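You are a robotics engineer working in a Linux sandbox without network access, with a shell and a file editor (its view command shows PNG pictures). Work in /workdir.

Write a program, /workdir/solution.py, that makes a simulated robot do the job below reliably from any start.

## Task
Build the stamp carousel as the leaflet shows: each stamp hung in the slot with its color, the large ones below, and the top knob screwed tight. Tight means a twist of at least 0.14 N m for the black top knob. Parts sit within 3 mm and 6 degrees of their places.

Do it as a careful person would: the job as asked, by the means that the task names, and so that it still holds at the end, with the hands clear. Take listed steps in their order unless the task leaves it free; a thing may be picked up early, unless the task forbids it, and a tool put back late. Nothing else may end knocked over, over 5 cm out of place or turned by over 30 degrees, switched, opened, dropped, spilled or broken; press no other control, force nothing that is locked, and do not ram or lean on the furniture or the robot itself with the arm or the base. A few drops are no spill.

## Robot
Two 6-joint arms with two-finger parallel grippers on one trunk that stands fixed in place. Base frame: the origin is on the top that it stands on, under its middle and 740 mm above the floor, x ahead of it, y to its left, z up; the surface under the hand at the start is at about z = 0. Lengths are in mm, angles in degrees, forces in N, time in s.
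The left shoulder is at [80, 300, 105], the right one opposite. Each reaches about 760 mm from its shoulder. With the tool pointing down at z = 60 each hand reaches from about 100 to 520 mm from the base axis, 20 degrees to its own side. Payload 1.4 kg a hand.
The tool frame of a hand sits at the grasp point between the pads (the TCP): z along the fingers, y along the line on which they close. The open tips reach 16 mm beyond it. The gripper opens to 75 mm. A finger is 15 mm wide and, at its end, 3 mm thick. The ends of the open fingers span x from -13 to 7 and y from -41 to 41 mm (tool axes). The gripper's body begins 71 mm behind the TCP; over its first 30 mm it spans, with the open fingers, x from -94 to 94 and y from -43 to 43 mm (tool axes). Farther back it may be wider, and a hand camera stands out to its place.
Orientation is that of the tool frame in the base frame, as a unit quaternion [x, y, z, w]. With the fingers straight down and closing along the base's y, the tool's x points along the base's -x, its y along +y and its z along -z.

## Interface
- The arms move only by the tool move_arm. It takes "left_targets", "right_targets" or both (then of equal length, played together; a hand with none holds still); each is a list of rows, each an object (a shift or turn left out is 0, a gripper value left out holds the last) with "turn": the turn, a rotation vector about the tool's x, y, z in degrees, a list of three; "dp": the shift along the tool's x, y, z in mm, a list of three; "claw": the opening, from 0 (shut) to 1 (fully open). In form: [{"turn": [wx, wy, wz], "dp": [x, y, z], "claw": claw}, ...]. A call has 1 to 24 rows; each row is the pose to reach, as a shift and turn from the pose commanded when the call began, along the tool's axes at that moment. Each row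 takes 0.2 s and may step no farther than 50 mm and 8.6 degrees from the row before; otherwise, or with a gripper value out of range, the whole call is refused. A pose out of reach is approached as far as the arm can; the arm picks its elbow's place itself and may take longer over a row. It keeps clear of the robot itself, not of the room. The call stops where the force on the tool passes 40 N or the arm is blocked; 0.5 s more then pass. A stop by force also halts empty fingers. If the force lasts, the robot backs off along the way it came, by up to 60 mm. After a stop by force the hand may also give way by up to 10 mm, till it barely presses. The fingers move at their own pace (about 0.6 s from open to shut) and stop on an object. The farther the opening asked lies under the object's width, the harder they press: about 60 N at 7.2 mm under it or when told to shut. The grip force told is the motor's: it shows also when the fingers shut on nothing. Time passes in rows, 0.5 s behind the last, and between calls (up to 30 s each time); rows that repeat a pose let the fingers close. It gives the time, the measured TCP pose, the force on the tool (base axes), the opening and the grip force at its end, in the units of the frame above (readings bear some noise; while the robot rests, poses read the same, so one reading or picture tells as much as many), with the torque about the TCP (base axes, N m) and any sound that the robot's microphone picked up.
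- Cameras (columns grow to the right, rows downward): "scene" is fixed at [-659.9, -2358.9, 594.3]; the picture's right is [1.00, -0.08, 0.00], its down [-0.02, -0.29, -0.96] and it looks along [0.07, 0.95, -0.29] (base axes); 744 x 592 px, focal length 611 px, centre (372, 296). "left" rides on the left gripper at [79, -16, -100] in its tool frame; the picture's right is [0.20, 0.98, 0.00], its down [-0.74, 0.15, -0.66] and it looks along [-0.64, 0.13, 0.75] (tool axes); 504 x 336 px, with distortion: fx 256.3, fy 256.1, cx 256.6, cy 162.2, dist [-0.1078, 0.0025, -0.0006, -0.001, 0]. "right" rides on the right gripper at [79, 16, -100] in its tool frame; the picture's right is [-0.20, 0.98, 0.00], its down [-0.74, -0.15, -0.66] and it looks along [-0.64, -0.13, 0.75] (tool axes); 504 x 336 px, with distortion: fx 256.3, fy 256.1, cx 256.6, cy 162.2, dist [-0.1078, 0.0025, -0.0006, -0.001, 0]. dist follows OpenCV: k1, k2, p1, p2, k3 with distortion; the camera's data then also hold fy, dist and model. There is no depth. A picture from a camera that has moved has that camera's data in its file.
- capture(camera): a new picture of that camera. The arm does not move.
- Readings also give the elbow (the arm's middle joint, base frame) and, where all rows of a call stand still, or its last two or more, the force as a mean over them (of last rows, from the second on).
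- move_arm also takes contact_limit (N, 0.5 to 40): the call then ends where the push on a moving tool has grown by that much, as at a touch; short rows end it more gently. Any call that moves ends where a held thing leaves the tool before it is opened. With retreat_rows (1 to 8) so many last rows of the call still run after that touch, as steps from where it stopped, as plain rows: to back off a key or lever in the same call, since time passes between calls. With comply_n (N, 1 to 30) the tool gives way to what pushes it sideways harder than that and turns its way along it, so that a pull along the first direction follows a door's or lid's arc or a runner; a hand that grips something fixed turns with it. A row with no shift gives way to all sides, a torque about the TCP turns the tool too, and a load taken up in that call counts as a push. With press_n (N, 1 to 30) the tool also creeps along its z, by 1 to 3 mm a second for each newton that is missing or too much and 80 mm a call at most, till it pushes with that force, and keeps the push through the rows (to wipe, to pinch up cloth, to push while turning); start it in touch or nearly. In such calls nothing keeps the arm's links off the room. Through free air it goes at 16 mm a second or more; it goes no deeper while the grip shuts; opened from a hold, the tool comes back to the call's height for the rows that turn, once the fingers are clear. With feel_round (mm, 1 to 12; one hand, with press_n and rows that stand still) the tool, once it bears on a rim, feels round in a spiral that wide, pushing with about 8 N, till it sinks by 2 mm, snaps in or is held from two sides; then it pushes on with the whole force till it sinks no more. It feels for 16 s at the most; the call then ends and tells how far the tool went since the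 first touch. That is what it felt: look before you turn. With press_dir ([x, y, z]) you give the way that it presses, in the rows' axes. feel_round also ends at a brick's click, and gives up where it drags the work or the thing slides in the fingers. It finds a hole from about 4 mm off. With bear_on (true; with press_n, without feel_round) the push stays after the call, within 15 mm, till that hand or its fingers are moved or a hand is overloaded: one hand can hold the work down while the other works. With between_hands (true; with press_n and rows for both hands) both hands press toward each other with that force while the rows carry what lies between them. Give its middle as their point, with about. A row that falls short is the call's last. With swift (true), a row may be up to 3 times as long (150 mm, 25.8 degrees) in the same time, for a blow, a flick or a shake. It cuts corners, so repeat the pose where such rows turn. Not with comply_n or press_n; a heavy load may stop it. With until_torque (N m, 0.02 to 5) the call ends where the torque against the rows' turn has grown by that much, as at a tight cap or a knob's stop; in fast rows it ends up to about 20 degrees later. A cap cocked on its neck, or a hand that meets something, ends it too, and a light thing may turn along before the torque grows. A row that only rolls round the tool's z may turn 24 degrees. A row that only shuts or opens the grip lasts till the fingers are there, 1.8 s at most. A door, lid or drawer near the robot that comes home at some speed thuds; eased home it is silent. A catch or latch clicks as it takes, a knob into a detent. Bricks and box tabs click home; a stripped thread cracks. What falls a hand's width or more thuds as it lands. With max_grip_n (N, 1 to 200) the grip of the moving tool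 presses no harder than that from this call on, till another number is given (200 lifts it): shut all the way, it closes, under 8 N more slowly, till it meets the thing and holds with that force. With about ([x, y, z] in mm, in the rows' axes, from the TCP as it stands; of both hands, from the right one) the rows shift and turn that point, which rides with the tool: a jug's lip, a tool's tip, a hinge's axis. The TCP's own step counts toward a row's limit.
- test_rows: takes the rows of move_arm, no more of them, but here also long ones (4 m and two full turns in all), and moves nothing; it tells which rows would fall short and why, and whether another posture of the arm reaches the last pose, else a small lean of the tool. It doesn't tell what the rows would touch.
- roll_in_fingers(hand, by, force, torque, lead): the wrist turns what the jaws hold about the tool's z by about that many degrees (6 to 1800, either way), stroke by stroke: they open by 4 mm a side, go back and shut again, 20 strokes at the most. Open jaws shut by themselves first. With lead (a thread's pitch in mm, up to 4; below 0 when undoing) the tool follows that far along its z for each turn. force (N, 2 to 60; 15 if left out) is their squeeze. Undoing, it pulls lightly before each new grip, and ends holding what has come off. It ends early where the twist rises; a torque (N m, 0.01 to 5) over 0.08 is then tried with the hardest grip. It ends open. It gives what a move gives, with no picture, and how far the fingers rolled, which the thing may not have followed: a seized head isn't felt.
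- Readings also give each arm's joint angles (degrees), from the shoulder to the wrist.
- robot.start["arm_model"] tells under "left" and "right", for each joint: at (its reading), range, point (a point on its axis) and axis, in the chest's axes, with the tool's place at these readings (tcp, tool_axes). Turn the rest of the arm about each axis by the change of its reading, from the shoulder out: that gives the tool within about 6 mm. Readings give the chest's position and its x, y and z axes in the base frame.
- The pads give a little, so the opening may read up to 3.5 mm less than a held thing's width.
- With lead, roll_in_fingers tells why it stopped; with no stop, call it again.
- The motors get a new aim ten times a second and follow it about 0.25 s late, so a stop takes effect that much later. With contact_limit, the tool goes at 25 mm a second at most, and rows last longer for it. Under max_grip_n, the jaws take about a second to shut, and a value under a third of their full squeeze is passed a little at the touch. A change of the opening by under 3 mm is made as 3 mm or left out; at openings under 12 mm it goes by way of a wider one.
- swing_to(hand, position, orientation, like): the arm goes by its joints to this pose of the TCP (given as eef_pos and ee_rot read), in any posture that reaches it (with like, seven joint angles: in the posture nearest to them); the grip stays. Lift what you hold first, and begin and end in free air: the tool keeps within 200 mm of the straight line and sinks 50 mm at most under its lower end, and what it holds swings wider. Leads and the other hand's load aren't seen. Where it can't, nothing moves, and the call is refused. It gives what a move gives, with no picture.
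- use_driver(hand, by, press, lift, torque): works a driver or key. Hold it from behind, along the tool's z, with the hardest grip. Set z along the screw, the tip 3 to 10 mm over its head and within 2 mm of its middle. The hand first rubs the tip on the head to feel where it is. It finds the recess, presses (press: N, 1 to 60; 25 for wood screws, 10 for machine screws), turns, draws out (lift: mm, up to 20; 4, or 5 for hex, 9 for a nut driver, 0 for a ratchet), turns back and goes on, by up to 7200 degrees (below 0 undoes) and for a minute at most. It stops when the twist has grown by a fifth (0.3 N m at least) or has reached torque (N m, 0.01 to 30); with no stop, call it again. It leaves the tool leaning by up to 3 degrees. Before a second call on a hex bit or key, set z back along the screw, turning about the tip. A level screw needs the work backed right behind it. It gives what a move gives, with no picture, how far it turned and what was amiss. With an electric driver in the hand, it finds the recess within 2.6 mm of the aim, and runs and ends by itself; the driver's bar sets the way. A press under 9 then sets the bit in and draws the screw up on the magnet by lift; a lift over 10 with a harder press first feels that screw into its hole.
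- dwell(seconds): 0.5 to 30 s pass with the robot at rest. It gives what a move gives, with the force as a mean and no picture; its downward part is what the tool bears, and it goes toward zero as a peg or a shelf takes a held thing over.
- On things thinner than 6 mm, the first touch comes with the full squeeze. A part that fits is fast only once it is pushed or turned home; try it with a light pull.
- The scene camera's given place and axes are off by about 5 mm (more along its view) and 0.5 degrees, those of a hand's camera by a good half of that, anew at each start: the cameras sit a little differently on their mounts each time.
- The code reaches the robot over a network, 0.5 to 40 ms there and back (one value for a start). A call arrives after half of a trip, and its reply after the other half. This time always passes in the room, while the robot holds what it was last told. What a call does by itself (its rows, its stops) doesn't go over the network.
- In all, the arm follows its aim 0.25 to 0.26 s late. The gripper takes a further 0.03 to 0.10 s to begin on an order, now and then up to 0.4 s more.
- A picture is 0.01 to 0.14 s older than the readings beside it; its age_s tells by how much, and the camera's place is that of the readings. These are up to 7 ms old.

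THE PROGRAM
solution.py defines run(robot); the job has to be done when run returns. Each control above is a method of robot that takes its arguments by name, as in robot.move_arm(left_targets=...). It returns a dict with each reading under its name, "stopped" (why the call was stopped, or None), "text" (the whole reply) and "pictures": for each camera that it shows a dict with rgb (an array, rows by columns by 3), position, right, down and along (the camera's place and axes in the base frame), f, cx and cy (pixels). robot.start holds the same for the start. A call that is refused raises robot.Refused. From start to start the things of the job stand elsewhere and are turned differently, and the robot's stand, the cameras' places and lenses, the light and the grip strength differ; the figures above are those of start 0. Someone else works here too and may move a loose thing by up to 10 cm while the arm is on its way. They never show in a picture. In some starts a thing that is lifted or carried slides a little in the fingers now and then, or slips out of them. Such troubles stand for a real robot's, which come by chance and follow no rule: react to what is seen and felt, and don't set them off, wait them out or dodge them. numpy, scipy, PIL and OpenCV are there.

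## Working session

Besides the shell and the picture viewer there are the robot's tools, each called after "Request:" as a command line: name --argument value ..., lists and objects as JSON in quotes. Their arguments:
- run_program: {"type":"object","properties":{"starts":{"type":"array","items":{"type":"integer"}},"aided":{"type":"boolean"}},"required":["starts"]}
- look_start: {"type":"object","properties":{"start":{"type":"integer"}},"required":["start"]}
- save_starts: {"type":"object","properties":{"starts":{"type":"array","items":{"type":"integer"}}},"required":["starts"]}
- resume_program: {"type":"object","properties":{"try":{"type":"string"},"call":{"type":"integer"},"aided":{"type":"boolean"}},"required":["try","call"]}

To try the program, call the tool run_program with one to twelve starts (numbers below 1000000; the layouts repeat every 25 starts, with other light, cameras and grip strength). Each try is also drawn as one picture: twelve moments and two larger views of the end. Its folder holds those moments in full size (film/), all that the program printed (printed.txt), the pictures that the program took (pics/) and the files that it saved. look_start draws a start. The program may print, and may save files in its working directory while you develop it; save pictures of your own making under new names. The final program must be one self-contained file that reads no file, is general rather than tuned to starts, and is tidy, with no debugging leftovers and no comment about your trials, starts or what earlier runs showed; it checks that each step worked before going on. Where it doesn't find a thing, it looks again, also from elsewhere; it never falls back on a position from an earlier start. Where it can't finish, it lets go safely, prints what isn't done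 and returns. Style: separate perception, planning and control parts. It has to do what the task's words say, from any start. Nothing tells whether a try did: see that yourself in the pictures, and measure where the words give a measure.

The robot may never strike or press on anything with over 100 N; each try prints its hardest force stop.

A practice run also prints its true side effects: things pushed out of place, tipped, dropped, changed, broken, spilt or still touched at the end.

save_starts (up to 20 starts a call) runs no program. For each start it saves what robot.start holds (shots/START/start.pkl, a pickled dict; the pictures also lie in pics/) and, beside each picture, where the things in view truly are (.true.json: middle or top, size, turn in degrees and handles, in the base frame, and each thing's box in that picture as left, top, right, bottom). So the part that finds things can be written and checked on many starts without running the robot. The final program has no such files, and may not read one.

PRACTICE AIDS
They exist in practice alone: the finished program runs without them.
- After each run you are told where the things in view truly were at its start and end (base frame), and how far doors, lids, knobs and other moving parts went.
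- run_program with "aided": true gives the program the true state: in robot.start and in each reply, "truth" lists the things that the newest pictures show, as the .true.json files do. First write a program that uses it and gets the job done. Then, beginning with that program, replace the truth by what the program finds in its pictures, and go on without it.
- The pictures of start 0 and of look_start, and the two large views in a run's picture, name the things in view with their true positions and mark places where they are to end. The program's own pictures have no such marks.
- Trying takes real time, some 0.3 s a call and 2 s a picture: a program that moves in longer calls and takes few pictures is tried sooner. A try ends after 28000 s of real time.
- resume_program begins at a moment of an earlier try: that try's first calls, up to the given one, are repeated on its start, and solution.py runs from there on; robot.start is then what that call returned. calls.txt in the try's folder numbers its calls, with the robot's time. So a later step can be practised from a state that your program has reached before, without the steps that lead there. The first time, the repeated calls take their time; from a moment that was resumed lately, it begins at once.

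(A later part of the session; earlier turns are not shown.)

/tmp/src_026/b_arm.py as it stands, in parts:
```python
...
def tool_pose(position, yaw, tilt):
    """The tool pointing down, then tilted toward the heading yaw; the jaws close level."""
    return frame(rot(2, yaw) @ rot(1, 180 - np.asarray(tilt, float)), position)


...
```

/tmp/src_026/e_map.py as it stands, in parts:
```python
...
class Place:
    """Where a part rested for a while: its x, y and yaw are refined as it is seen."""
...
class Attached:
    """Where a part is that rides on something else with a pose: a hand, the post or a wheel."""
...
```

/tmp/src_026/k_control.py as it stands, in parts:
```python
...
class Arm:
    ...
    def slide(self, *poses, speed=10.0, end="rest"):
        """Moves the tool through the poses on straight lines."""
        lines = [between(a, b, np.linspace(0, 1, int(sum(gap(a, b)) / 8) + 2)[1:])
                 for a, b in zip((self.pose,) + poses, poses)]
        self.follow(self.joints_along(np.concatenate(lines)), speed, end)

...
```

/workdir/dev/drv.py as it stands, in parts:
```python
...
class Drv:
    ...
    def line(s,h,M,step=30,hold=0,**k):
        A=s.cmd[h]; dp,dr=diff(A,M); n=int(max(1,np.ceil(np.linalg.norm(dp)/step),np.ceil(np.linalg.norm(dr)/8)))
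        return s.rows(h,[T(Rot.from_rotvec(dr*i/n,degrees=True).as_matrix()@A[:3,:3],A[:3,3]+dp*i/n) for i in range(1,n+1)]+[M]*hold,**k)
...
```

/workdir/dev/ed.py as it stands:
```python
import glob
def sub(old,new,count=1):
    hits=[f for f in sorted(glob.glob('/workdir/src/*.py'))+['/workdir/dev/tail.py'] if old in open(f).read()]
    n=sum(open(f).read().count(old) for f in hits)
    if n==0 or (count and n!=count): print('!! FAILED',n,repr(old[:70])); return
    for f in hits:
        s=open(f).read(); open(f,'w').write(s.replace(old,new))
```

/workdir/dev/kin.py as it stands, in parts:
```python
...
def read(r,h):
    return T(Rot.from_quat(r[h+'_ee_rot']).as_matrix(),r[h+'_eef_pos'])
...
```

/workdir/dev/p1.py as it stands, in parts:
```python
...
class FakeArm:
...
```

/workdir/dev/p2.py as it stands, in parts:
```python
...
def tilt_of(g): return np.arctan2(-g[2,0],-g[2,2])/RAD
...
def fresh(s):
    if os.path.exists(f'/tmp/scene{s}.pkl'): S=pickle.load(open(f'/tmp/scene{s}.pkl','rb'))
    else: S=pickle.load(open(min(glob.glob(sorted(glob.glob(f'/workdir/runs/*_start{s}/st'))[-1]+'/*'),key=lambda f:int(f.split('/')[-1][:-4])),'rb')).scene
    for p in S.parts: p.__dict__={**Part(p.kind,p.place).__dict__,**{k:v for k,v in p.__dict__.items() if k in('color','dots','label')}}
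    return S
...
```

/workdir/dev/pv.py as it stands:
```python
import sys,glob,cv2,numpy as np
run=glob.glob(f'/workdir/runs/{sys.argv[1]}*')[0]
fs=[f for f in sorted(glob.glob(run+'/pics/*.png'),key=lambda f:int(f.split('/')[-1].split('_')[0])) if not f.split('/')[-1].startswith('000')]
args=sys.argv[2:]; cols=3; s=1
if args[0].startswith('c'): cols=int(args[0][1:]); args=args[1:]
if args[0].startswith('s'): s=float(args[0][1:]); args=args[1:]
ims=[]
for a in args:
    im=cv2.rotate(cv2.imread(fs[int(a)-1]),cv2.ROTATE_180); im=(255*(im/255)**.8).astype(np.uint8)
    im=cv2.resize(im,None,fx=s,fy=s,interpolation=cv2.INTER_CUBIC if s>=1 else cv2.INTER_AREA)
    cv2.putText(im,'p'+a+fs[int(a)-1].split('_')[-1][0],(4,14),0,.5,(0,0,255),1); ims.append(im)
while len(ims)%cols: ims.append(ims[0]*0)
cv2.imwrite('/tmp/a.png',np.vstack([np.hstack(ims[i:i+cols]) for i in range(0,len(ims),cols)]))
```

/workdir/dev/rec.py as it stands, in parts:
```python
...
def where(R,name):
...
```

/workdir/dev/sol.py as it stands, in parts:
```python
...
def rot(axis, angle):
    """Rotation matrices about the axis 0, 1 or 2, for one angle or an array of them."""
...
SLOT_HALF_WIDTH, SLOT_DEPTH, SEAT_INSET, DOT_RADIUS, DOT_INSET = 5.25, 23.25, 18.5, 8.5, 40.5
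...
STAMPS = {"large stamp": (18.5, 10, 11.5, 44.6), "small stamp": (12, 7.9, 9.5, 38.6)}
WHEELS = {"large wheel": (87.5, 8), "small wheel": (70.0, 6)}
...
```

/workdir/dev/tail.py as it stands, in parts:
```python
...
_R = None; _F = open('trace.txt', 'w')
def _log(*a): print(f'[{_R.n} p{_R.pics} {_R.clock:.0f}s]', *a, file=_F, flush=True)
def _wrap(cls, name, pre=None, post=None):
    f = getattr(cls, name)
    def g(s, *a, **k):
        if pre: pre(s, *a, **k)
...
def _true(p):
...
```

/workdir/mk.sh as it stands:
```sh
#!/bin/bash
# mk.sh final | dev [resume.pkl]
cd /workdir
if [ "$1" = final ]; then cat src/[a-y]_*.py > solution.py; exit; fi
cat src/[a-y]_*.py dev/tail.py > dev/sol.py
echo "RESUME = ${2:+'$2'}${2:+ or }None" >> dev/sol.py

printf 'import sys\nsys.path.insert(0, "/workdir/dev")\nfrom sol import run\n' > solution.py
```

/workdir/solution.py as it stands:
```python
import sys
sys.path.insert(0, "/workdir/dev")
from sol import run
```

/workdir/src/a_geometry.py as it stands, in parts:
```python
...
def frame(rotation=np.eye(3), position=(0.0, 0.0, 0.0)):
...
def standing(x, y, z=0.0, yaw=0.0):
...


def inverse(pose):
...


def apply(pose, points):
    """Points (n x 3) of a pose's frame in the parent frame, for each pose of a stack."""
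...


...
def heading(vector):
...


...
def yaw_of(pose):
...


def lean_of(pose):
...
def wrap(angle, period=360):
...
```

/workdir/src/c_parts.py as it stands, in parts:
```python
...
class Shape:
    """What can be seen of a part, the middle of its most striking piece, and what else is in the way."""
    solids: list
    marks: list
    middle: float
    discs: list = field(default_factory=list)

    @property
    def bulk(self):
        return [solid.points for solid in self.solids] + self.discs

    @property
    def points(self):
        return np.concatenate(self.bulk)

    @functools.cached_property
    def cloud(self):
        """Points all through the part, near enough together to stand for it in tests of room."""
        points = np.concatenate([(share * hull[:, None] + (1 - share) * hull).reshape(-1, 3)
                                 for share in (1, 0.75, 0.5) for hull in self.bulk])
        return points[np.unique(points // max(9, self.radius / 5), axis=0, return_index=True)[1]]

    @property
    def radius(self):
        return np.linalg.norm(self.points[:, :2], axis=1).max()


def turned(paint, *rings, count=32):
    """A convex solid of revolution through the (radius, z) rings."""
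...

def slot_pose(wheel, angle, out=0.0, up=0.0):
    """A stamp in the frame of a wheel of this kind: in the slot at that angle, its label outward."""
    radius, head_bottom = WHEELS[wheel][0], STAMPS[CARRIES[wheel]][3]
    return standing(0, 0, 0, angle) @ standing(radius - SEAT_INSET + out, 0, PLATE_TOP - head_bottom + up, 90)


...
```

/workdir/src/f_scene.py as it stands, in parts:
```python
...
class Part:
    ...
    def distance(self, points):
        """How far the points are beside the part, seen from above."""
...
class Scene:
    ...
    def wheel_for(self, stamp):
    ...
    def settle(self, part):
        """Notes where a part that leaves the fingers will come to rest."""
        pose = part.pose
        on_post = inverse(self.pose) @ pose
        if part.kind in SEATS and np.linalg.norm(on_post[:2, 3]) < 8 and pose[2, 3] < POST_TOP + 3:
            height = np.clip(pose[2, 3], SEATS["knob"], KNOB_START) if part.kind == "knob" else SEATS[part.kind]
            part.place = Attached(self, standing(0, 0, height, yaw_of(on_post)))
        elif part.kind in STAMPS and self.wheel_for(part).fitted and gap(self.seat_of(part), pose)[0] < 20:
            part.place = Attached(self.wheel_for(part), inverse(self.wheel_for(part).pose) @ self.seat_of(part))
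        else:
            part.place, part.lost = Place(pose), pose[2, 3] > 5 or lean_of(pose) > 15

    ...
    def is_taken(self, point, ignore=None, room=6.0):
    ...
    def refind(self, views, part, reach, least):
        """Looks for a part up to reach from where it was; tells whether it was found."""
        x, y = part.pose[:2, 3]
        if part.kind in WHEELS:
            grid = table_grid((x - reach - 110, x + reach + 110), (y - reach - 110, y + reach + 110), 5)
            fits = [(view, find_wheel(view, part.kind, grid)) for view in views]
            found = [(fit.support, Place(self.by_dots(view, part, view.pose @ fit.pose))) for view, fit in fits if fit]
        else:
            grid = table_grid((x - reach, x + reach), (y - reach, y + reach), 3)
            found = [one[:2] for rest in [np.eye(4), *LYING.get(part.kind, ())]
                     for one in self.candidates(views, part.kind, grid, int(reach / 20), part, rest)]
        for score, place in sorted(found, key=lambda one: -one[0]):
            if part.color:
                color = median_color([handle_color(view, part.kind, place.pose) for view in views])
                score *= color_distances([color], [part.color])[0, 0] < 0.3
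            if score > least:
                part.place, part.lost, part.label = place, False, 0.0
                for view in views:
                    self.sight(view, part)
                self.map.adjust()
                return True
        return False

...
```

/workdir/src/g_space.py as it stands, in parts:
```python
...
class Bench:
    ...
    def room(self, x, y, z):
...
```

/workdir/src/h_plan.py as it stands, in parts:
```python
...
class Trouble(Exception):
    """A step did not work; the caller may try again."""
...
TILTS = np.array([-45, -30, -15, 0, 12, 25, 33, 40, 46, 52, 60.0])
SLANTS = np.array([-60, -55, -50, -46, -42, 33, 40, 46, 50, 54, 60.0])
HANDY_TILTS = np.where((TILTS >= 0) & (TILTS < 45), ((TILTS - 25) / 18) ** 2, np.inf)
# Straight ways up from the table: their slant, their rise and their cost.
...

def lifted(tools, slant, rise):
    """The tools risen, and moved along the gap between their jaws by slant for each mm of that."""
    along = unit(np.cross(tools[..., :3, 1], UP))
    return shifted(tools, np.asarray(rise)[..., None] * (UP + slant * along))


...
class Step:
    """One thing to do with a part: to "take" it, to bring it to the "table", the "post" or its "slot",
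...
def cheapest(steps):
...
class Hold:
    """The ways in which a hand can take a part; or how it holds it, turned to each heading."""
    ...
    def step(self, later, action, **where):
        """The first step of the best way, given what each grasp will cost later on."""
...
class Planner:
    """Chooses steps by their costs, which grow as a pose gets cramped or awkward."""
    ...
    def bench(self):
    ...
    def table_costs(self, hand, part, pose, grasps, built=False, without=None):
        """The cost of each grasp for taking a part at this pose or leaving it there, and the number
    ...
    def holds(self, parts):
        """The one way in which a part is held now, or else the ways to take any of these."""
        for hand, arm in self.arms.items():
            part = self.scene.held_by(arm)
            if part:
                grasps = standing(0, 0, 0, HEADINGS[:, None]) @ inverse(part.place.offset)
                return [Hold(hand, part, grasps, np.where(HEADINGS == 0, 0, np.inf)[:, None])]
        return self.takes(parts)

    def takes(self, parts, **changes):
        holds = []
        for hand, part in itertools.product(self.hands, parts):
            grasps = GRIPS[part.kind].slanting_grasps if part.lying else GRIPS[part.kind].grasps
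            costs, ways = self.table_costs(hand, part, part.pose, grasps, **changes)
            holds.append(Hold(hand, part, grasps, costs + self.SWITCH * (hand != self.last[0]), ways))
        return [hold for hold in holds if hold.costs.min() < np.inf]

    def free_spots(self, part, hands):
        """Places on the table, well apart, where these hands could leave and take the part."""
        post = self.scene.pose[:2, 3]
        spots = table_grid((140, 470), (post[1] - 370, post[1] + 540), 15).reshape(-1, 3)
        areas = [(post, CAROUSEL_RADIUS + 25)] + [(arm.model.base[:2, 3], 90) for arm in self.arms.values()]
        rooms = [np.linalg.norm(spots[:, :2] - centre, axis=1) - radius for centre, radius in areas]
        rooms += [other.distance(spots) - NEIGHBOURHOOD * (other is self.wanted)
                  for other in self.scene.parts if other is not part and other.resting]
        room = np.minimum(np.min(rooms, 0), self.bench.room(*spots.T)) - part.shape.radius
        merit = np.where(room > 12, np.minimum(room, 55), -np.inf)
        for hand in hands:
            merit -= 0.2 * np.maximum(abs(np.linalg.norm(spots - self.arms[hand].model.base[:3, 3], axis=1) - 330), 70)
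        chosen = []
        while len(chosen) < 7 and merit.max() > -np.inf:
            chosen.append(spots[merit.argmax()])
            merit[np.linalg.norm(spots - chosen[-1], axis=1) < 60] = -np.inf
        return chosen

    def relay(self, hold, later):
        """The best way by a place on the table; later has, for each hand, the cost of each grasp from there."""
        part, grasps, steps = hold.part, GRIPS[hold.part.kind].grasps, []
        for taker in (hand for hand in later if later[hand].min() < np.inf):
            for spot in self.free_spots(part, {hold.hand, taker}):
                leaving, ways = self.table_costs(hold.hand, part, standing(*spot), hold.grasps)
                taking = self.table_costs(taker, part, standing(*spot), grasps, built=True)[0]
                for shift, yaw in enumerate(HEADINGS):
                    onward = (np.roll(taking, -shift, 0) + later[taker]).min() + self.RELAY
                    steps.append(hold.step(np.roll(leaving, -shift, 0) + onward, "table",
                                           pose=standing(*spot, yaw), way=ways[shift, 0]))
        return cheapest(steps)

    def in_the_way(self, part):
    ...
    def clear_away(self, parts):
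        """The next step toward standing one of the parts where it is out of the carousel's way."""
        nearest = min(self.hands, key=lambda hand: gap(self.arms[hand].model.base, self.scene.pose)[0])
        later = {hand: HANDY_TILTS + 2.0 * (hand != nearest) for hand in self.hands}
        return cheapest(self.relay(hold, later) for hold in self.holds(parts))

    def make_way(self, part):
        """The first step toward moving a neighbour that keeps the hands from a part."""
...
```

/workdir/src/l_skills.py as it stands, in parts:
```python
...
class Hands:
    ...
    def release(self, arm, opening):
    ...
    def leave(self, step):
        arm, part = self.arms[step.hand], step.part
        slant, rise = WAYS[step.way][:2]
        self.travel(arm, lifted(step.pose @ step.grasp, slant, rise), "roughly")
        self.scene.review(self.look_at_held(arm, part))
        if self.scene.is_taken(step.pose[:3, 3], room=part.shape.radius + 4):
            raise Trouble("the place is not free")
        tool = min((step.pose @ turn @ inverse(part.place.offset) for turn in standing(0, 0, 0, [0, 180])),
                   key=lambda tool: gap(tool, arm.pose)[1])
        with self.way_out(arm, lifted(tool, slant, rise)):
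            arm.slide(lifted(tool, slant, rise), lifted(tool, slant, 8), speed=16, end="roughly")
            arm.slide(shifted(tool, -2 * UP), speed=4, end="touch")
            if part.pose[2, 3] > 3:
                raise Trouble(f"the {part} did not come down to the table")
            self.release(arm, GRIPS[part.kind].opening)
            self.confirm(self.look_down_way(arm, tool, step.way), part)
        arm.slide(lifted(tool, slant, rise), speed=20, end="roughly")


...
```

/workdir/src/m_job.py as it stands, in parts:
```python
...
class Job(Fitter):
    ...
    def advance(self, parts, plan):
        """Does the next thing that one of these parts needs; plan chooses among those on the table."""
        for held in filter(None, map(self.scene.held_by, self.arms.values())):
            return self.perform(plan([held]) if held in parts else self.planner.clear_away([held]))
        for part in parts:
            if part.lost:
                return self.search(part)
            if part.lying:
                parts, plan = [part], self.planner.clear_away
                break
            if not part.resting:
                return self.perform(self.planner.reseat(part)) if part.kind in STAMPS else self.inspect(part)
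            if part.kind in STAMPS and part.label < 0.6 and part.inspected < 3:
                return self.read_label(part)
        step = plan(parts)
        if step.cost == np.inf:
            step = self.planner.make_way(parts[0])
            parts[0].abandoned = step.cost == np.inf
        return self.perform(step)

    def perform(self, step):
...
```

```bash
cd /workdir; cat > /tmp/e2.py <<'E'
import sys; sys.path.insert(0,'/workdir/dev')
from ed import sub
sub('''
    @property
    def slanting_grasps(self):
        """Likewise for a part on its side: by the fingertips, and so slanting that it can be stood up."""
        return tool_pose(self.height * UP, HEADINGS[:, None], SLANTS) @ frame(position=(-1, 0, -11))
''','')
sub('''SLANTS = np.array([-60, -55, -50, -46, -42, 33, 40, 46, 50, 54, 60.0])
''','''SIDE_TILTS = np.array([-42, -38, -34, -30, -15, 0, 15, 28, 33, 38, 42.0])
''')
sub('''def lifted(tools''','''def side_grasps(kind, rest):
    """The tool in the frame of a part that lies on its side: its middle is between the fingertips."""
    middle = apply(rest, [SHAPES[kind].middle * UP])[0]
    return inverse(rest) @ tool_pose(middle, [[0], [180]], SIDE_TILTS).reshape(-1, 4, 4) @ frame(position=(-1, 0, -11))


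def spun(grasps, rest=np.eye(4)):
    """A row of these grasps for each heading to which a part that rests in this way may be turned."""
    return inverse(rest) @ standing(0, 0, 0, HEADINGS[:, None]) @ rest @ grasps


def first_row(costs):
    return np.where(HEADINGS[:, None] == 0, costs, np.inf)


def lifted(tools''')
sub('''                grasps = standing(0, 0, 0, HEADINGS[:, None]) @ inverse(part.place.offset)
                return [Hold(hand, part, grasps, np.where(HEADINGS == 0, 0, np.inf)[:, None])]
''','''                return [Hold(hand, part, spun(inverse(part.place.offset)), first_row(0))]
''')
sub('''            grasps = GRIPS[part.kind].slanting_grasps if part.lying else GRIPS[part.kind].grasps
            costs, ways = self.table_costs(hand, part, part.pose, grasps, **changes)
''','''            grasps = side_grasps(part.kind, part.place.rest) if part.lying else GRIPS[part.kind].grasps
            costs, ways = self.table_costs(hand, part, part.pose, grasps, **changes)
            if part.lying:
                grasps, costs, ways = spun(grasps), first_row(costs), ways[None]
''')
sub('''    def free_spots(self, part, hands):''','''    def free_spots(self, part, hands, lying=False):''')
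sub('''self.bench.room(*spots.T)) - part.shape.radius
''','''self.bench.room(*spots.T)) - (55 if lying else part.shape.radius)
''')
sub('''    def relay(self, hold, later):
        """The best way by a place on the table; later has, for each hand, the cost of each grasp from there."""
        part, grasps, steps = hold.part, GRIPS[hold.part.kind].grasps, []
        for taker in (hand for hand in later if later[hand].min() < np.inf):
            for spot in self.free_spots(part, {hold.hand, taker}):
                leaving, ways = self.table_costs(hold.hand, part, standing(*spot), hold.grasps)
                taking = self.table_costs(taker, part, standing(*spot), grasps, built=True)[0]
                for shift, yaw in enumerate(HEADINGS):
                    onward = (np.roll(taking, -shift, 0) + later[taker]).min() + self.RELAY
                    steps.append(hold.step(np.roll(leaving, -shift, 0) + onward, "table",
                                           pose=standing(*spot, yaw), way=ways[shift, 0]))
        return cheapest(steps)
''','''    def relay(self, hold, later, rest=np.eye(4)):
        """The best way by a place on the table; later has, for each hand, the cost of each grasp from there."""
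        part, lying, steps = hold.part, lean_of(rest) > 45, []
        grasps = spun(side_grasps(part.kind, rest), rest) if lying else GRIPS[part.kind].grasps
        for taker in (hand for hand in later if later[hand].min() < np.inf):
            for spot in self.free_spots(part, {hold.hand, taker}, lying):
                leaving, ways = self.table_costs(hold.hand, part, standing(*spot) @ rest, spun(hold.grasps[0], rest))
                taking = self.table_costs(taker, part, standing(*spot) @ rest, grasps, built=True)[0]
                for shift, yaw in enumerate(HEADINGS):
                    onward = (np.roll(taking, -shift, 0) + later[taker]).min() + self.RELAY
                    steps.append(hold.step(np.roll(leaving, -shift, 0) + onward, "table",
                                           pose=standing(*spot, yaw) @ rest, way=ways[shift, 0]))
        return cheapest(steps)

    def lay_down(self, hold):
        """The best way by a place where a part lies so that it can be taken again and stood up."""
        part, steps = hold.part, []
        for rest in [part.place.rest] if part.lying else rests_of(part.kind)[2:]:
            grasps, later = spun(side_grasps(part.kind, rest)), {}
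            for hand in self.hands:
                costs = [self.table_costs(hand, part, standing(*spot), grasps)[0] for spot in self.free_spots(part, [hand])]
                later[hand] = first_row(self.RELAY + np.min(costs + [np.full(grasps.shape[:2], np.inf)], (0, 1)))
            steps.append(self.relay(hold, later, rest))
        return cheapest(steps)
''')
sub('''        return cheapest(self.relay(hold, later) for hold in self.holds(parts))
''','''        holds = self.holds(parts)
        steps = [self.relay(hold, later) for hold in holds]
        if cheapest(steps).cost > 2 * self.RELAY + 1:
            steps += [self.lay_down(hold) for hold in holds if hold.part.lying or hold.ways is None]
        return cheapest(steps)
''')
sub('''def slot_pose(wheel, angle''','''def rests_of(kind):
    """The ways in which a part can rest on the table, the two upright ones first."""
    return [rest @ turn for rest in [np.eye(4), *LYING.get(kind, ())] for turn in standing(0, 0, 0, [0, 180])]


def slot_pose(wheel, angle''')
sub("for rest in [np.eye(4), *LYING.get(part.kind, ())]\n","for rest in rests_of(part.kind)[::2]\n")
sub('''            part.place, part.lost = Place(pose), pose[2, 3] > 5 or lean_of(pose) > 15''',
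'''            rest = min(rests_of(part.kind), key=lambda rest: np.linalg.norm(rest[2, :3] - pose[2, :3]))
            part.place, part.lost = Place(pose, rest), pose[2, 3] > rest[2, 3] + 5''')
sub("if part.pose[2, 3] > 3:","if part.pose[2, 3] > step.pose[2, 3] + 3:")
sub('''            return self.perform(plan([held]) if held in parts else self.planner.clear_away([held]))
''','''            step = plan([held]) if held in parts else Step(np.inf)
            return self.perform(step if step.cost < np.inf else self.planner.clear_away([held]))
''')
E
python3 /tmp/e2.py; cd dev; cat > z5.py <<'E'
from p2 import *
rng=np.random.default_rng(int(sys.argv[1])); out=[]
for s in map(int,sys.argv[2:]):
    S=fresh(s); A={h:FakeArm(h,S.map.models[h]) for h in SIDES}; P=Planner(S,A)
    for kind in ('long sleeve','large wheel'):
        p=S.one(kind); p.place=Attached(S,standing(0,0,SEATS[kind])); p.fitted=True
    cand=[p for p in S.parts if p.kind in LYING and p.resting and p.distance(S.pose[:3,3])>110]; line=[]
    for p in rng.choice(cand,7,replace=False):
        olds=[q.place for q in S.parts]; old=p.place; p.place=Attached(S,standing(0,0,-500)); P.wanted=None
        for _ in range(50):
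            rest=LYING[p.kind][rng.integers(len(LYING[p.kind]))]; pl=Place(standing(*(old.pose[:2,3]+rng.normal(0,22,2)),0,rng.uniform(0,360))@rest,rest)
            if not any(S.is_taken(x,room=12) for x in apply(pl.pose,np.outer([0,.5,1],UP)*p.shape.points[:,2].max())): break
        p.place=pl; t=time.time(); r=f'{p.kind[:7]}'
        for n in range(8):
            st=P.clear_away([p])
            if st.cost==np.inf: st=P.make_way(p); r+=' way'
            if st.cost==np.inf: r+=f' STUCK{p.pose[:2,3].round()}post{p.distance(S.pose[:3,3]):.0f}'; break
            q=st.part; r+=f' {st.hand[0]}{st.cost:.1f}t{tilt_of(st.grasp):.0f}'; q.place=Attached(A[st.hand],inverse(st.grasp))
            s2=P.clear_away([q])
            if s2.cost==np.inf: r+=' HELDSTUCK'; break
            rest=min(rests_of(q.kind),key=lambda rest:np.linalg.norm(rest[2,:3]-s2.pose[2,:3])); q.place=Place(s2.pose,rest); r+='L' if q.lying else 'U'
            if not p.lying: break
        line.append(r+f' {time.time()-t:.0f}s')
        for q,o in zip(S.parts,olds): q.place=o
    print(s,'; '.join(line))
E
python3 z5.py 0 11 104 107 & python3 z5.py 1 108 113 124; wait
```

```text
108 large s way l4.9t25U l8.5t58U 5s; short s way l4.9t12U way l4.9t40U way r4.9t25U way STUCK[489.  55.]post187 10s; knob l10.0t-35U 3s; large s l11.0t103L r6.4t58U 12s; small s r7.8t-45U 3s; small s l6.8t57U 3s; small s r12.6t-79L r8.1t-52U 13s
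113 large s l11.0t88L l6.2t58U 10s; small s r9.1t-54U 3s; small s l11.1t-60U 6s; large s r11.4t-57U 6s; large s l8.4t-57U 2s; small s l14.3t132L l7.8t56U 12s; knob r7.6t-35U 3s
124 small s l12.1t88L l6.3t57U 11s; small s l11.2t-87L l6.3t57U 10s; knob l7.8t-35U 2s; small s l12.4t94L l7.2t56U 10s; large s l11.0t88L l6.2t58U 10s; small s way l4.9t25U way r4.9t25U way r4.9t25U way STUCK[161.  10.]post367 10s; large s l7.4t-46U 2s
11 large s r11.6t-88L r6.3t58U 12s; knob r10.5t83L l6.1t-26U 13s; large s l11.0t103L r6.4t58U 15s; large s l6.4t58U 3s; large s r12.9t-99L r7.9t62U 15s; large s l6.3t58U 3s; short s r8.3t52U 2s
104 small s r12.8t109L l7.2t56U 12s; large s l12.6t115L l7.7t62U 16s; small s l8.3t-54U 2s; small s way r4.9t12U r10.6t50U 6s; large s l12.6t115L l7.7t62U 13s; small s r13.0t94L r7.4t56U 11s; large s l11.2t-57U 7s
107 large s l14.3t100L l7.8t62U 5s; small s l16.0t-72L l6.4t57U 5s; small s l12.3t94L l7.4t56U 5s; large s l11.5t103L l6.3t58U 5s; small s way l5.0t25U way l5.7t46U way l4.9t12U way l5.1t40U way l5.0t0U way STUCK[226. 325.]post142 5s; small s l11.6t72L l6.2t57U 5s; large s l11.5t-88L l6.3t58U 5s
```

```bash
cd /workdir; ls runs/026_start11/st | sort -n | tail -3; cat >> /tmp/e3.py <<'E'
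import sys; sys.path.insert(0,'/workdir/dev')
from ed import sub
sub('''_REC = []
''','''_REC = []
_DROPS = open('/workdir/dev/DROP').read().split(',') if _os.path.exists('/workdir/dev/DROP') else []
def _drop(r, s, st):
    k = next((d for d in _DROPS if d.strip() in str(st.part)), None)
    if k and lean_of(st.pose) < 45:
        _DROPS.remove(k); a = s.arms[st.hand]; rng = np.random.default_rng(_R.n)
        try: a.slide(a.pose @ frame(rot(0, rng.uniform(-20, 20)) @ rot(1, rng.choice([-15, 20]))))
        except Trouble: pass
        _log('DROP', st.part); s.release(a, 50); raise Trouble('dropped')
_wrap(Job, 'take', None, _drop)
def _verdict(job):
    T = dict(_R.truth); T.update({t['name']: t for t in _R.capture(camera='scene').get('truth') or []}); out = []
    if not T: return
    base = T['long wooden sleeve']['centre']
    for n, z in (('long wooden sleeve', 50.5), ('large stamp wheel', 98), ('short wooden sleeve', 135.5), ('small stamp wheel', 173), ('brass collar', 192), ('black top knob', 211.5)):
        d = np.subtract(T[n]['centre'], [*base[:2], z])
        if np.linalg.norm(d) > 2.5: out.append(f'!{n} {d}')
    for p in job.scene.parts:
        if p.kind in STAMPS:
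            t = T[str(p)]; w = job.scene.wheel_for(p); tw = T[w.kind.replace(' ', ' stamp ')]; n = WHEELS[w.kind]
            d = np.subtract(t['centre'], tw['centre']); a = heading(d) - tw['yaw']; a -= wrap(a, 360 / n[1])
            y = wrap(t['yaw'] - 90 - tw['yaw'] - a); o = np.hypot(*d[:2]) - n[0] + SEAT_INSET
            out.append(('!' + str(p) + ' ' if abs(y) > 6 or abs(o) > 3 else '') + f"{y:.0f}/{o:.1f}/{p.color[:2]}{a % 360 * n[1] / 360:.0f}")
    print('VERDICT', ' '.join(out))
_wrap(Job, 'finish', None, lambda r, s: _verdict(s))
''')
sub("f'{wrap(yaw_of(p.pose) - yaw_of(s._p)):.0f} label {p.label:.1f}'))","f'{wrap(yaw_of(p.pose) - yaw_of(s._p)):.0f} label {p.label:.1f} lean {lean_of(p.pose):.0f}', (_true(p) or {}).get('tilt')))")
E
python3 /tmp/e3.py; echo "small yellow,small red,knob,collar,small green" > dev/DROP; ./mk.sh dev /workdir/runs/026_start11/st/460.pkl
```

```text
439.pkl
449.pkl
460.pkl
```

Request:
resume_program --try "026_start11" --call 460 --aided true

```text
start 11: the program ran to its end; ended at 2050 s after 583 calls; force stops 0; side effects: none; picture: runs/029_start11/film.png
truly, at the start (base frame, mm): long wooden sleeve middle [504.0, -325.0, 33.0], turned 65.0 degrees; large stamp wheel middle [421.0, 55.0, 15.0], turned -50.0 degrees; large red stamp middle [203.0, 70.0, 32.0], turned 149.0 degrees; large yellow stamp middle [205.0, 153.0, 32.0], turned -178.0 degrees; large purple stamp middle [339.0, 261.0, 32.0], turned 158.0 degrees; large green stamp middle [410.0, 248.0, 32.0], turned -102.0 degrees; large pink stamp middle [65.0, -153.0, 32.0], turned 63.0 degrees; large teal stamp middle [229.0, 264.0, 32.0], turned 41.0 degrees; large orange stamp middle [169.0, -183.0, 32.0], turned -150.0 degrees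; short wooden sleeve middle [360.0, -290.0, 23.0], turned -120.0 degrees; small stamp wheel middle [422.0, -456.0, 15.0], turned -175.0 degrees; small black stamp middle [158.0, -392.0, 29.0], turned 109.0 degrees; small orange stamp middle [264.0, -371.0, 29.0], turned -71.0 degrees; small green stamp middle [233.0, -187.0, 29.0], turned 92.0 degrees; small red stamp middle [132.0, -324.0, 29.0], turned -164.0 degrees; small yellow stamp middle [272.0, -279.0, 29.0], turned -169.0 degrees
truly, at the end (base frame, mm): long wooden sleeve middle [335.0, -160.0, 51.0], turned 79.0 degrees; large stamp wheel middle [334.0, -160.0, 98.0], turned -161.0 degrees; large red stamp middle [268.0, -181.0, 75.0], turned -74.0 degrees; large blue stamp middle [303.0, -221.0, 75.0], turned -26.0 degrees; large yellow stamp middle [357.0, -225.0, 75.0], turned 17.0 degrees; large purple stamp middle [396.0, -189.0, 75.0], turned 62.0 degrees; large green stamp middle [400.0, -136.0, 75.0], turned 109.0 degrees; large pink stamp middle [364.0, -97.0, 75.0], turned 153.0 degrees; large teal stamp middle [312.0, -93.0, 75.0], turned -162.0 degrees; large orange stamp middle [272.0, -129.0, 75.0], turned -119.0 degrees; short wooden sleeve middle [334.0, -160.0, 136.0], turned -137.0 degrees; small stamp wheel middle [334.0, -160.0, 173.0], turned -120.0 degrees; small black stamp middle [308.0, -204.0, 153.0], turned -29.0 degrees; small orange stamp middle [359.0, -204.0, 153.0], turned 29.0 degrees; small green stamp middle [269.0, -518.0, 9.0], turned 139.0 degrees; small red stamp middle [215.0, -314.0, 11.0], turned 23.0 degrees
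Trying again: dropped.
Trying again: dropped.
Trying again: no hand can do the next step.
Trying again: dropped.
Trying again: no hand can do the next step.
Trying again: dropped.
Trying again: no hand can do the next step.
Trying again: dropped.
Trying again: the knob is not where it was.
Not done: small green stamp not fitted, small red stamp not fitted, small yellow stamp not fitted.
CRASH   File "/workdir/dev/sol.py", line 2580, in _verdict     d = np.subtract(T[n]['centre'], [*base[:2], z])                     ~^^^ KeyError: 'brass collar'
calls 1043 pics 114 clock 2050 real 743 cpu 64
```

```bash
cd /workdir; grep -E "TAKE|TABLE|SLOT|POST|TROUBLE|DROP|refind|SEARCH|READ|TURN|seen|twist" runs/029_start11/trace.txt | sed 's/np.float64//g; s/ang 0.0//; s/  */ /g' | cut -c1-135 | head -90
```

```text
[460 p0 0s] SEARCH short sleeve
[464 p1 922s] refind short sleeve ((130.0), 0.66) True [0.7 0.5] 12 label 0.0 lean 0 0
[464 p1 922s] TAKE right short sleeve cost 0.6 tilt 46 way 0 [ 359.5 -294.7 0. ]
[468 p2 929s] seen sup 0.91 n 138 x1 [-1.4 2.3 -0. 0. 0. -0.8] label 0.0
[472 p3 936s] POST right short sleeve cost 0.0 tilt 47 way 0 [ 0. 0. 113.]
[487 p6 965s] TAKE right small wheel cost 0.0 tilt 33 way 0 [ 417.9 -461.4 0. ]
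[491 p7 972s] seen sup 0.98 n 217 x1 [0.4 1.4 0.5 0. 0. 0.1] label 0.0
[495 p8 978s] POST right small wheel cost 0.0 tilt 33 way 0 [ 0. 0. 158.]
[511 p11 1005s] READ_LABEL small black stamp
[514 p12 1010s] seen sup 0.88 n 101 x10 [-0.2 -0.6 -0.7 0. 0. 2.8] label 1.7
[514 p12 1010s] TAKE right small orange stamp cost 0.3 tilt 25 way 0 [ 260.6 -374. 0. ]
[518 p13 1019s] seen sup 0.88 n 139 x10 [-1.2 1.3 0.3 0. 0. 1.8] label 4.0
[522 p14 1026s] SLOT right small orange stamp cost 0.1 tilt 25 way 0 
[531 p17 1042s] TAKE right small green stamp cost 0.9 tilt 25 way 0 [ 214.8 -474.7 0. ]
[535 p18 1050s] seen sup 0.90 n 136 x10 [ 1.3 0.7 -0.9 0. 0. -0.5] label 7.8
[540 p19 1062s] DROP small green stamp
[541 p19 1062s] TROUBLE dropped
[541 p19 1062s] SEARCH small green stamp
[544 p20 1067s] refind small green stamp ((130.0), 0.66) True [ 69.4 -45.1] 125 label 1.7 lean 88 88
[544 p20 1067s] TAKE right collar cost 4.6 tilt 40 way 0 [ 337.7 -369.8 0. ]
[548 p21 1077s] seen sup 0.91 n 85 x1 [-0.8 -0.4 0.4 0. 0. -1.2] label 0.0
[553 p22 1088s] DROP collar
[554 p22 1089s] TROUBLE dropped
[554 p22 1089s] TAKE right small black stamp cost 5.1 tilt 12 way 0 [ 154.1 -394.1 0. ]
[558 p23 1098s] seen sup 0.95 n 95 x10 [-0.7 -0.7 -0.2 0. 0. 1.6] label 3.8
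[562 p24 1106s] TABLE right small black stamp cost 4.9 tilt 12 way 0 [140. -38.9 0. ]
[571 p26 1128s] seen sup 0.90 n 93 x10 [-1.3 -0.4 -1.1 0. 0. 0.6] label 6.2
[572 p26 1129s] TROUBLE no hand can do the next step
[572 p26 1129s] TAKE right small black stamp cost 0.2 tilt 25 way 0 [139.7 -38.8 0. ]
[576 p27 1137s] seen sup 0.86 n 134 x10 [ 2.3 0.6 -0.3 0. 0. 0.1] label 7.1
[580 p28 1144s] SLOT right small black stamp cost 0.1 tilt 25 way 0 
[589 p31 1160s] TAKE right small yellow stamp cost 2.4 tilt 46 way 0 [ 269.1 -282.4 0. ]
[593 p32 1167s] seen sup 0.84 n 142 x10 [ 0.2 1. -0.2 0. 0. 1.3] label 9.0
[598 p33 1178s] DROP small yellow stamp
[599 p33 1179s] TROUBLE dropped
[599 p33 1179s] SEARCH small yellow stamp
[602 p34 1182s] refind small yellow stamp ((130.0), 0.66) False [0. 0.] 0 label 11.8 lean 0 0
[605 p35 1187s] refind small yellow stamp ((130.0), 0.66) False [0. 0.] 0 label 11.8 lean 0 0
[608 p36 1191s] refind small yellow stamp ((240.0), 0.66) False [0. 0.] 0 label 11.8 lean 0 0
[612 p37 1200s] refind small yellow stamp ((240.0), 0.66) False [0. 0.] 0 label 11.8 lean 0 0
[617 p38 1212s] refind small yellow stamp ((240.0), 0.66) True [12.8 71.7] -52 label 0.1 lean 94 0
[617 p38 1212s] TAKE left small blue stamp cost 4.5 tilt 25 way 0 [230.1 -53.2 0. ]
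[621 p39 1224s] seen sup 0.83 n 149 x10 [ 0.5 -0.5 -0.1 0. 0. -1.2] label 12.8
[625 p40 1230s] TABLE left small blue stamp cost 5.1 tilt 25 way 0 [140. 36.1 0. ]
[632 p42 1244s] seen sup 0.87 n 150 x10 [ 0.5 -0.2 -1.2 0. 0. 0.6] label 22.5
[633 p42 1245s] TROUBLE no hand can do the next step
[633 p42 1245s] TAKE right small blue stamp cost 0.8 tilt 25 way 0 [138.7 36.9 0. ]
[641 p43 1263s] seen sup 0.95 n 136 x10 [-0.7 1.4 -0.2 0. 0. -0.6] label 22.8
[645 p44 1270s] SLOT right small blue stamp cost 0.1 tilt 25 way 0 
[655 p47 1288s] TAKE right small red stamp cost 9.9 tilt -15 way 4 [ 129. -325.3 0. ]
[660 p48 1299s] seen sup 0.97 n 70 x10 [ 0.1 1.4 -0.9 0. 0. -2.8] label 9.2
[665 p49 1309s] DROP small red stamp
[666 p49 1310s] TROUBLE dropped
[666 p49 1310s] SEARCH small red stamp
[669 p50 1313s] refind small red stamp ((130.0), 0.66) True [36.7 27.9] -173 label 0.5 lean 94 95
[669 p50 1313s] TROUBLE no hand can do the next step
[669 p50 1313s] SEARCH collar
[672 p51 1318s] refind collar ((130.0), 0.66) True [0.9 0. ] 2 label 0.0 lean 0 None
[672 p51 1318s] TAKE right collar cost 0.2 tilt 25 way 0 [ 335.1 -363.8 0. ]
[676 p52 1324s] seen sup 0.93 n 80 x1 [-0.1 -0.2 -0.2 0. 0. -1.8] label 0.0
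[680 p53 1331s] POST right collar cost 0.1 tilt 25 way 0 [ 0. 0. 188.]
[694 p56 1354s] TAKE right knob cost 0.2 tilt 33 way 0 [ 476.8 -276.7 0. ]
[699 p57 1367s] seen sup 0.88 n 84 x1 [ 1.9 0.5 -1.2 0. 0. 2.3] label 0.0
[704 p58 1378s] DROP knob
[705 p58 1379s] TROUBLE dropped
[705 p58 1379s] SEARCH knob
[708 p59 1382s] refind knob ((130.0), 0.66) False [0. 0.] 0 label 0.0 lean 0 None
[711 p60 1386s] refind knob ((130.0), 0.66) False [0. 0.] 0 label 0.0 lean 0 None
[714 p61 1389s] refind knob ((240.0), 0.66) False [0. 0.] 0 label 0.0 lean 0 None
[717 p62 1394s] refind knob ((240.0), 0.66) False [0. 0.] 0 label 0.0 lean 0 None
[720 p63 1400s] refind knob ((240.0), 0.66) False [0. 0.] 0 label 0.0 lean 0 None
[724 p64 1409s] refind knob ((240.0), 0.66) True [-97.1 -26. ] 29 label 0.0 lean 90 None
[724 p64 1409s] TAKE right knob cost 12.0 tilt 132 way 0 [ 377.2 -304.5 15. ]
[728 p65 1422s] seen sup 0.69 n 87 x1 [ 0.3 1.5 0.2 4.2 0. -0. ] label 0.0
[732 p66 1429s] TABLE right knob cost 13.0 tilt 138 way 0 [245.9 49.4 15. ]
[740 p68 1452s] seen sup 0.19 n 86 x1 False label 0.0
[740 p68 1452s] refind knob (125, 0.66) True [12.1 -7.4] 0 label 0.0 lean 90 None
[741 p68 1455s] TROUBLE the knob is not where it was
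[741 p68 1455s] TAKE left knob cost 7.6 tilt 48 way 0 [258. 43.5 15. ]
[747 p69 1469s] seen sup 0.87 n 67 x1 [ 0.6 -0.1 2. -2.4 0. 0. ] label 0.0
[751 p70 1476s] TABLE left knob cost 4.7 tilt 47 way 0 [140. -38.7 0. ]
[758 p72 1490s] seen sup 0.90 n 98 x1 [-0.8 -1. -1. 0. 0. 0.6] label 0.0
[759 p72 1492s] TAKE right knob cost 0.6 tilt 40 way 0 [140.6 -41.1 0. ]
[765 p73 1505s] seen sup 0.92 n 92 x1 [-0.1 1.2 -1.1 0. 0. -0.6] label 0.0
[769 p74 1512s] POST right knob cost 0.3 tilt 39 way 0 [ 0. 0. 196.]
[1038 p113 2043s] twist 0.25 0.13
```

```bash
cd /workdir; python3 dev/pv.py 029 c3 20 34 35 38 50 59 60 64 68
```

```text
(no output)
```

View /tmp/a.png

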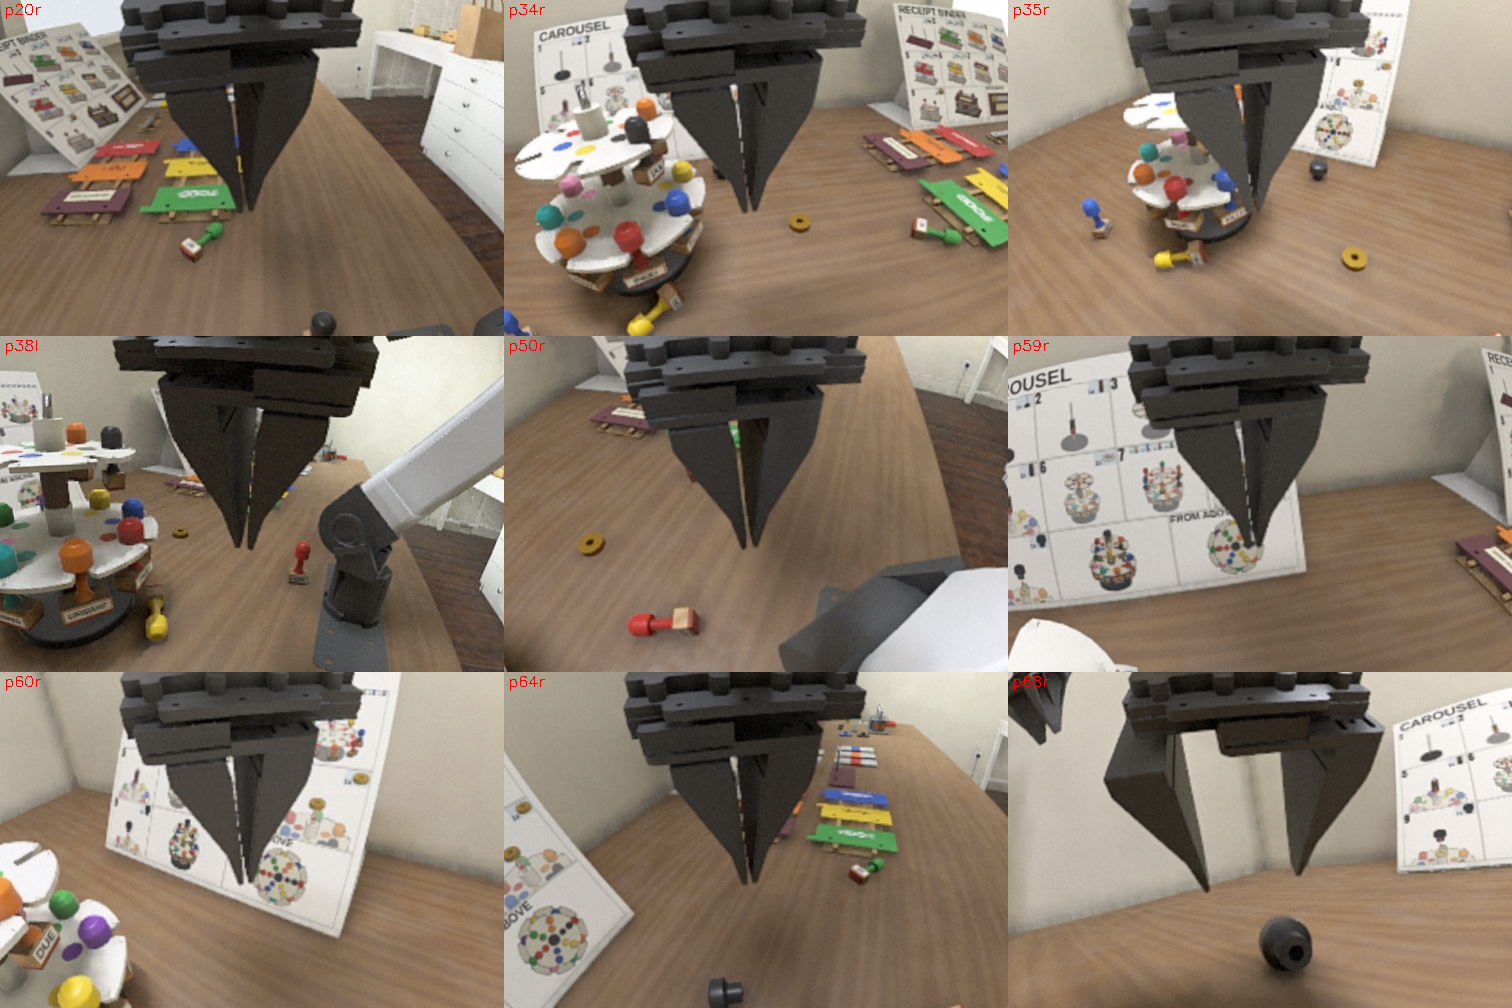

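```bash
cd /workdir; ls; cat mk.sh; ls dev; wc src/*; ls runs | tail -5
```

```text
dev
mk.sh
pics
runs
shots
solution.py
src
start0
#!/bin/bash
# mk.sh final | dev [resume.pkl]
cd /workdir
if [ "$1" = final ]; then cat src/[a-y]_*.py > solution.py; exit; fi
cat src/[a-y]_*.py dev/tail.py > dev/sol.py
echo "RESUME = ${2:+'$2'}${2:+ or }None" >> dev/sol.py

printf 'import sys\nsys.path.insert(0, "/workdir/dev")\nfrom sol import run\n' > solution.py
DROP
V5.pkl
__pycache__
an7.py
an7b.py
an7c.py
cal6.pkl
cal6b.pkl
cam.py
drv.py
ed.py
errfit.py
ex.py
fing.pkl
fing.py
fing2.py
gn.py
kin.py
lib.py
meas.py
mont.py
p1.py
p2.py
p3.py
pv.py
rec.py
sol.py
t1.py
t10.py
t11.py
t12.py
t13.py
t14.py
t15.py
t16.py
t17.py
t18.py
t19.py
t2.py
t20.py
t21.py
t22.py
t23.py
t3.py
t4.py
t5.py
t6.py
t7.py
t8.py
t9.py
tail.py
wheelfit.py
y1.py
y2.py
y3.py
z1.py
z2.py
z3.py
z4.py
z5.py
   115    426   3546 src/a_geometry.py
   124    833   6060 src/b_arm.py
   151    945   7559 src/c_parts.py
   195   1190   9637 src/d_view.py
    87    477   4220 src/e_map.py
   167   1126   8906 src/f_find.py
   319   2041  17075 src/f_scene.py
   189   1238   9830 src/g_space.py
   429   2859  23688 src/h_plan.py
   169    876   8260 src/k_control.py
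   341   1706  17155 src/l_skills.py
   197    892   8998 src/m_job.py
  2483  14609 124934 total
026_start22
026_start7
027_start22
028_start11
029_start11
```

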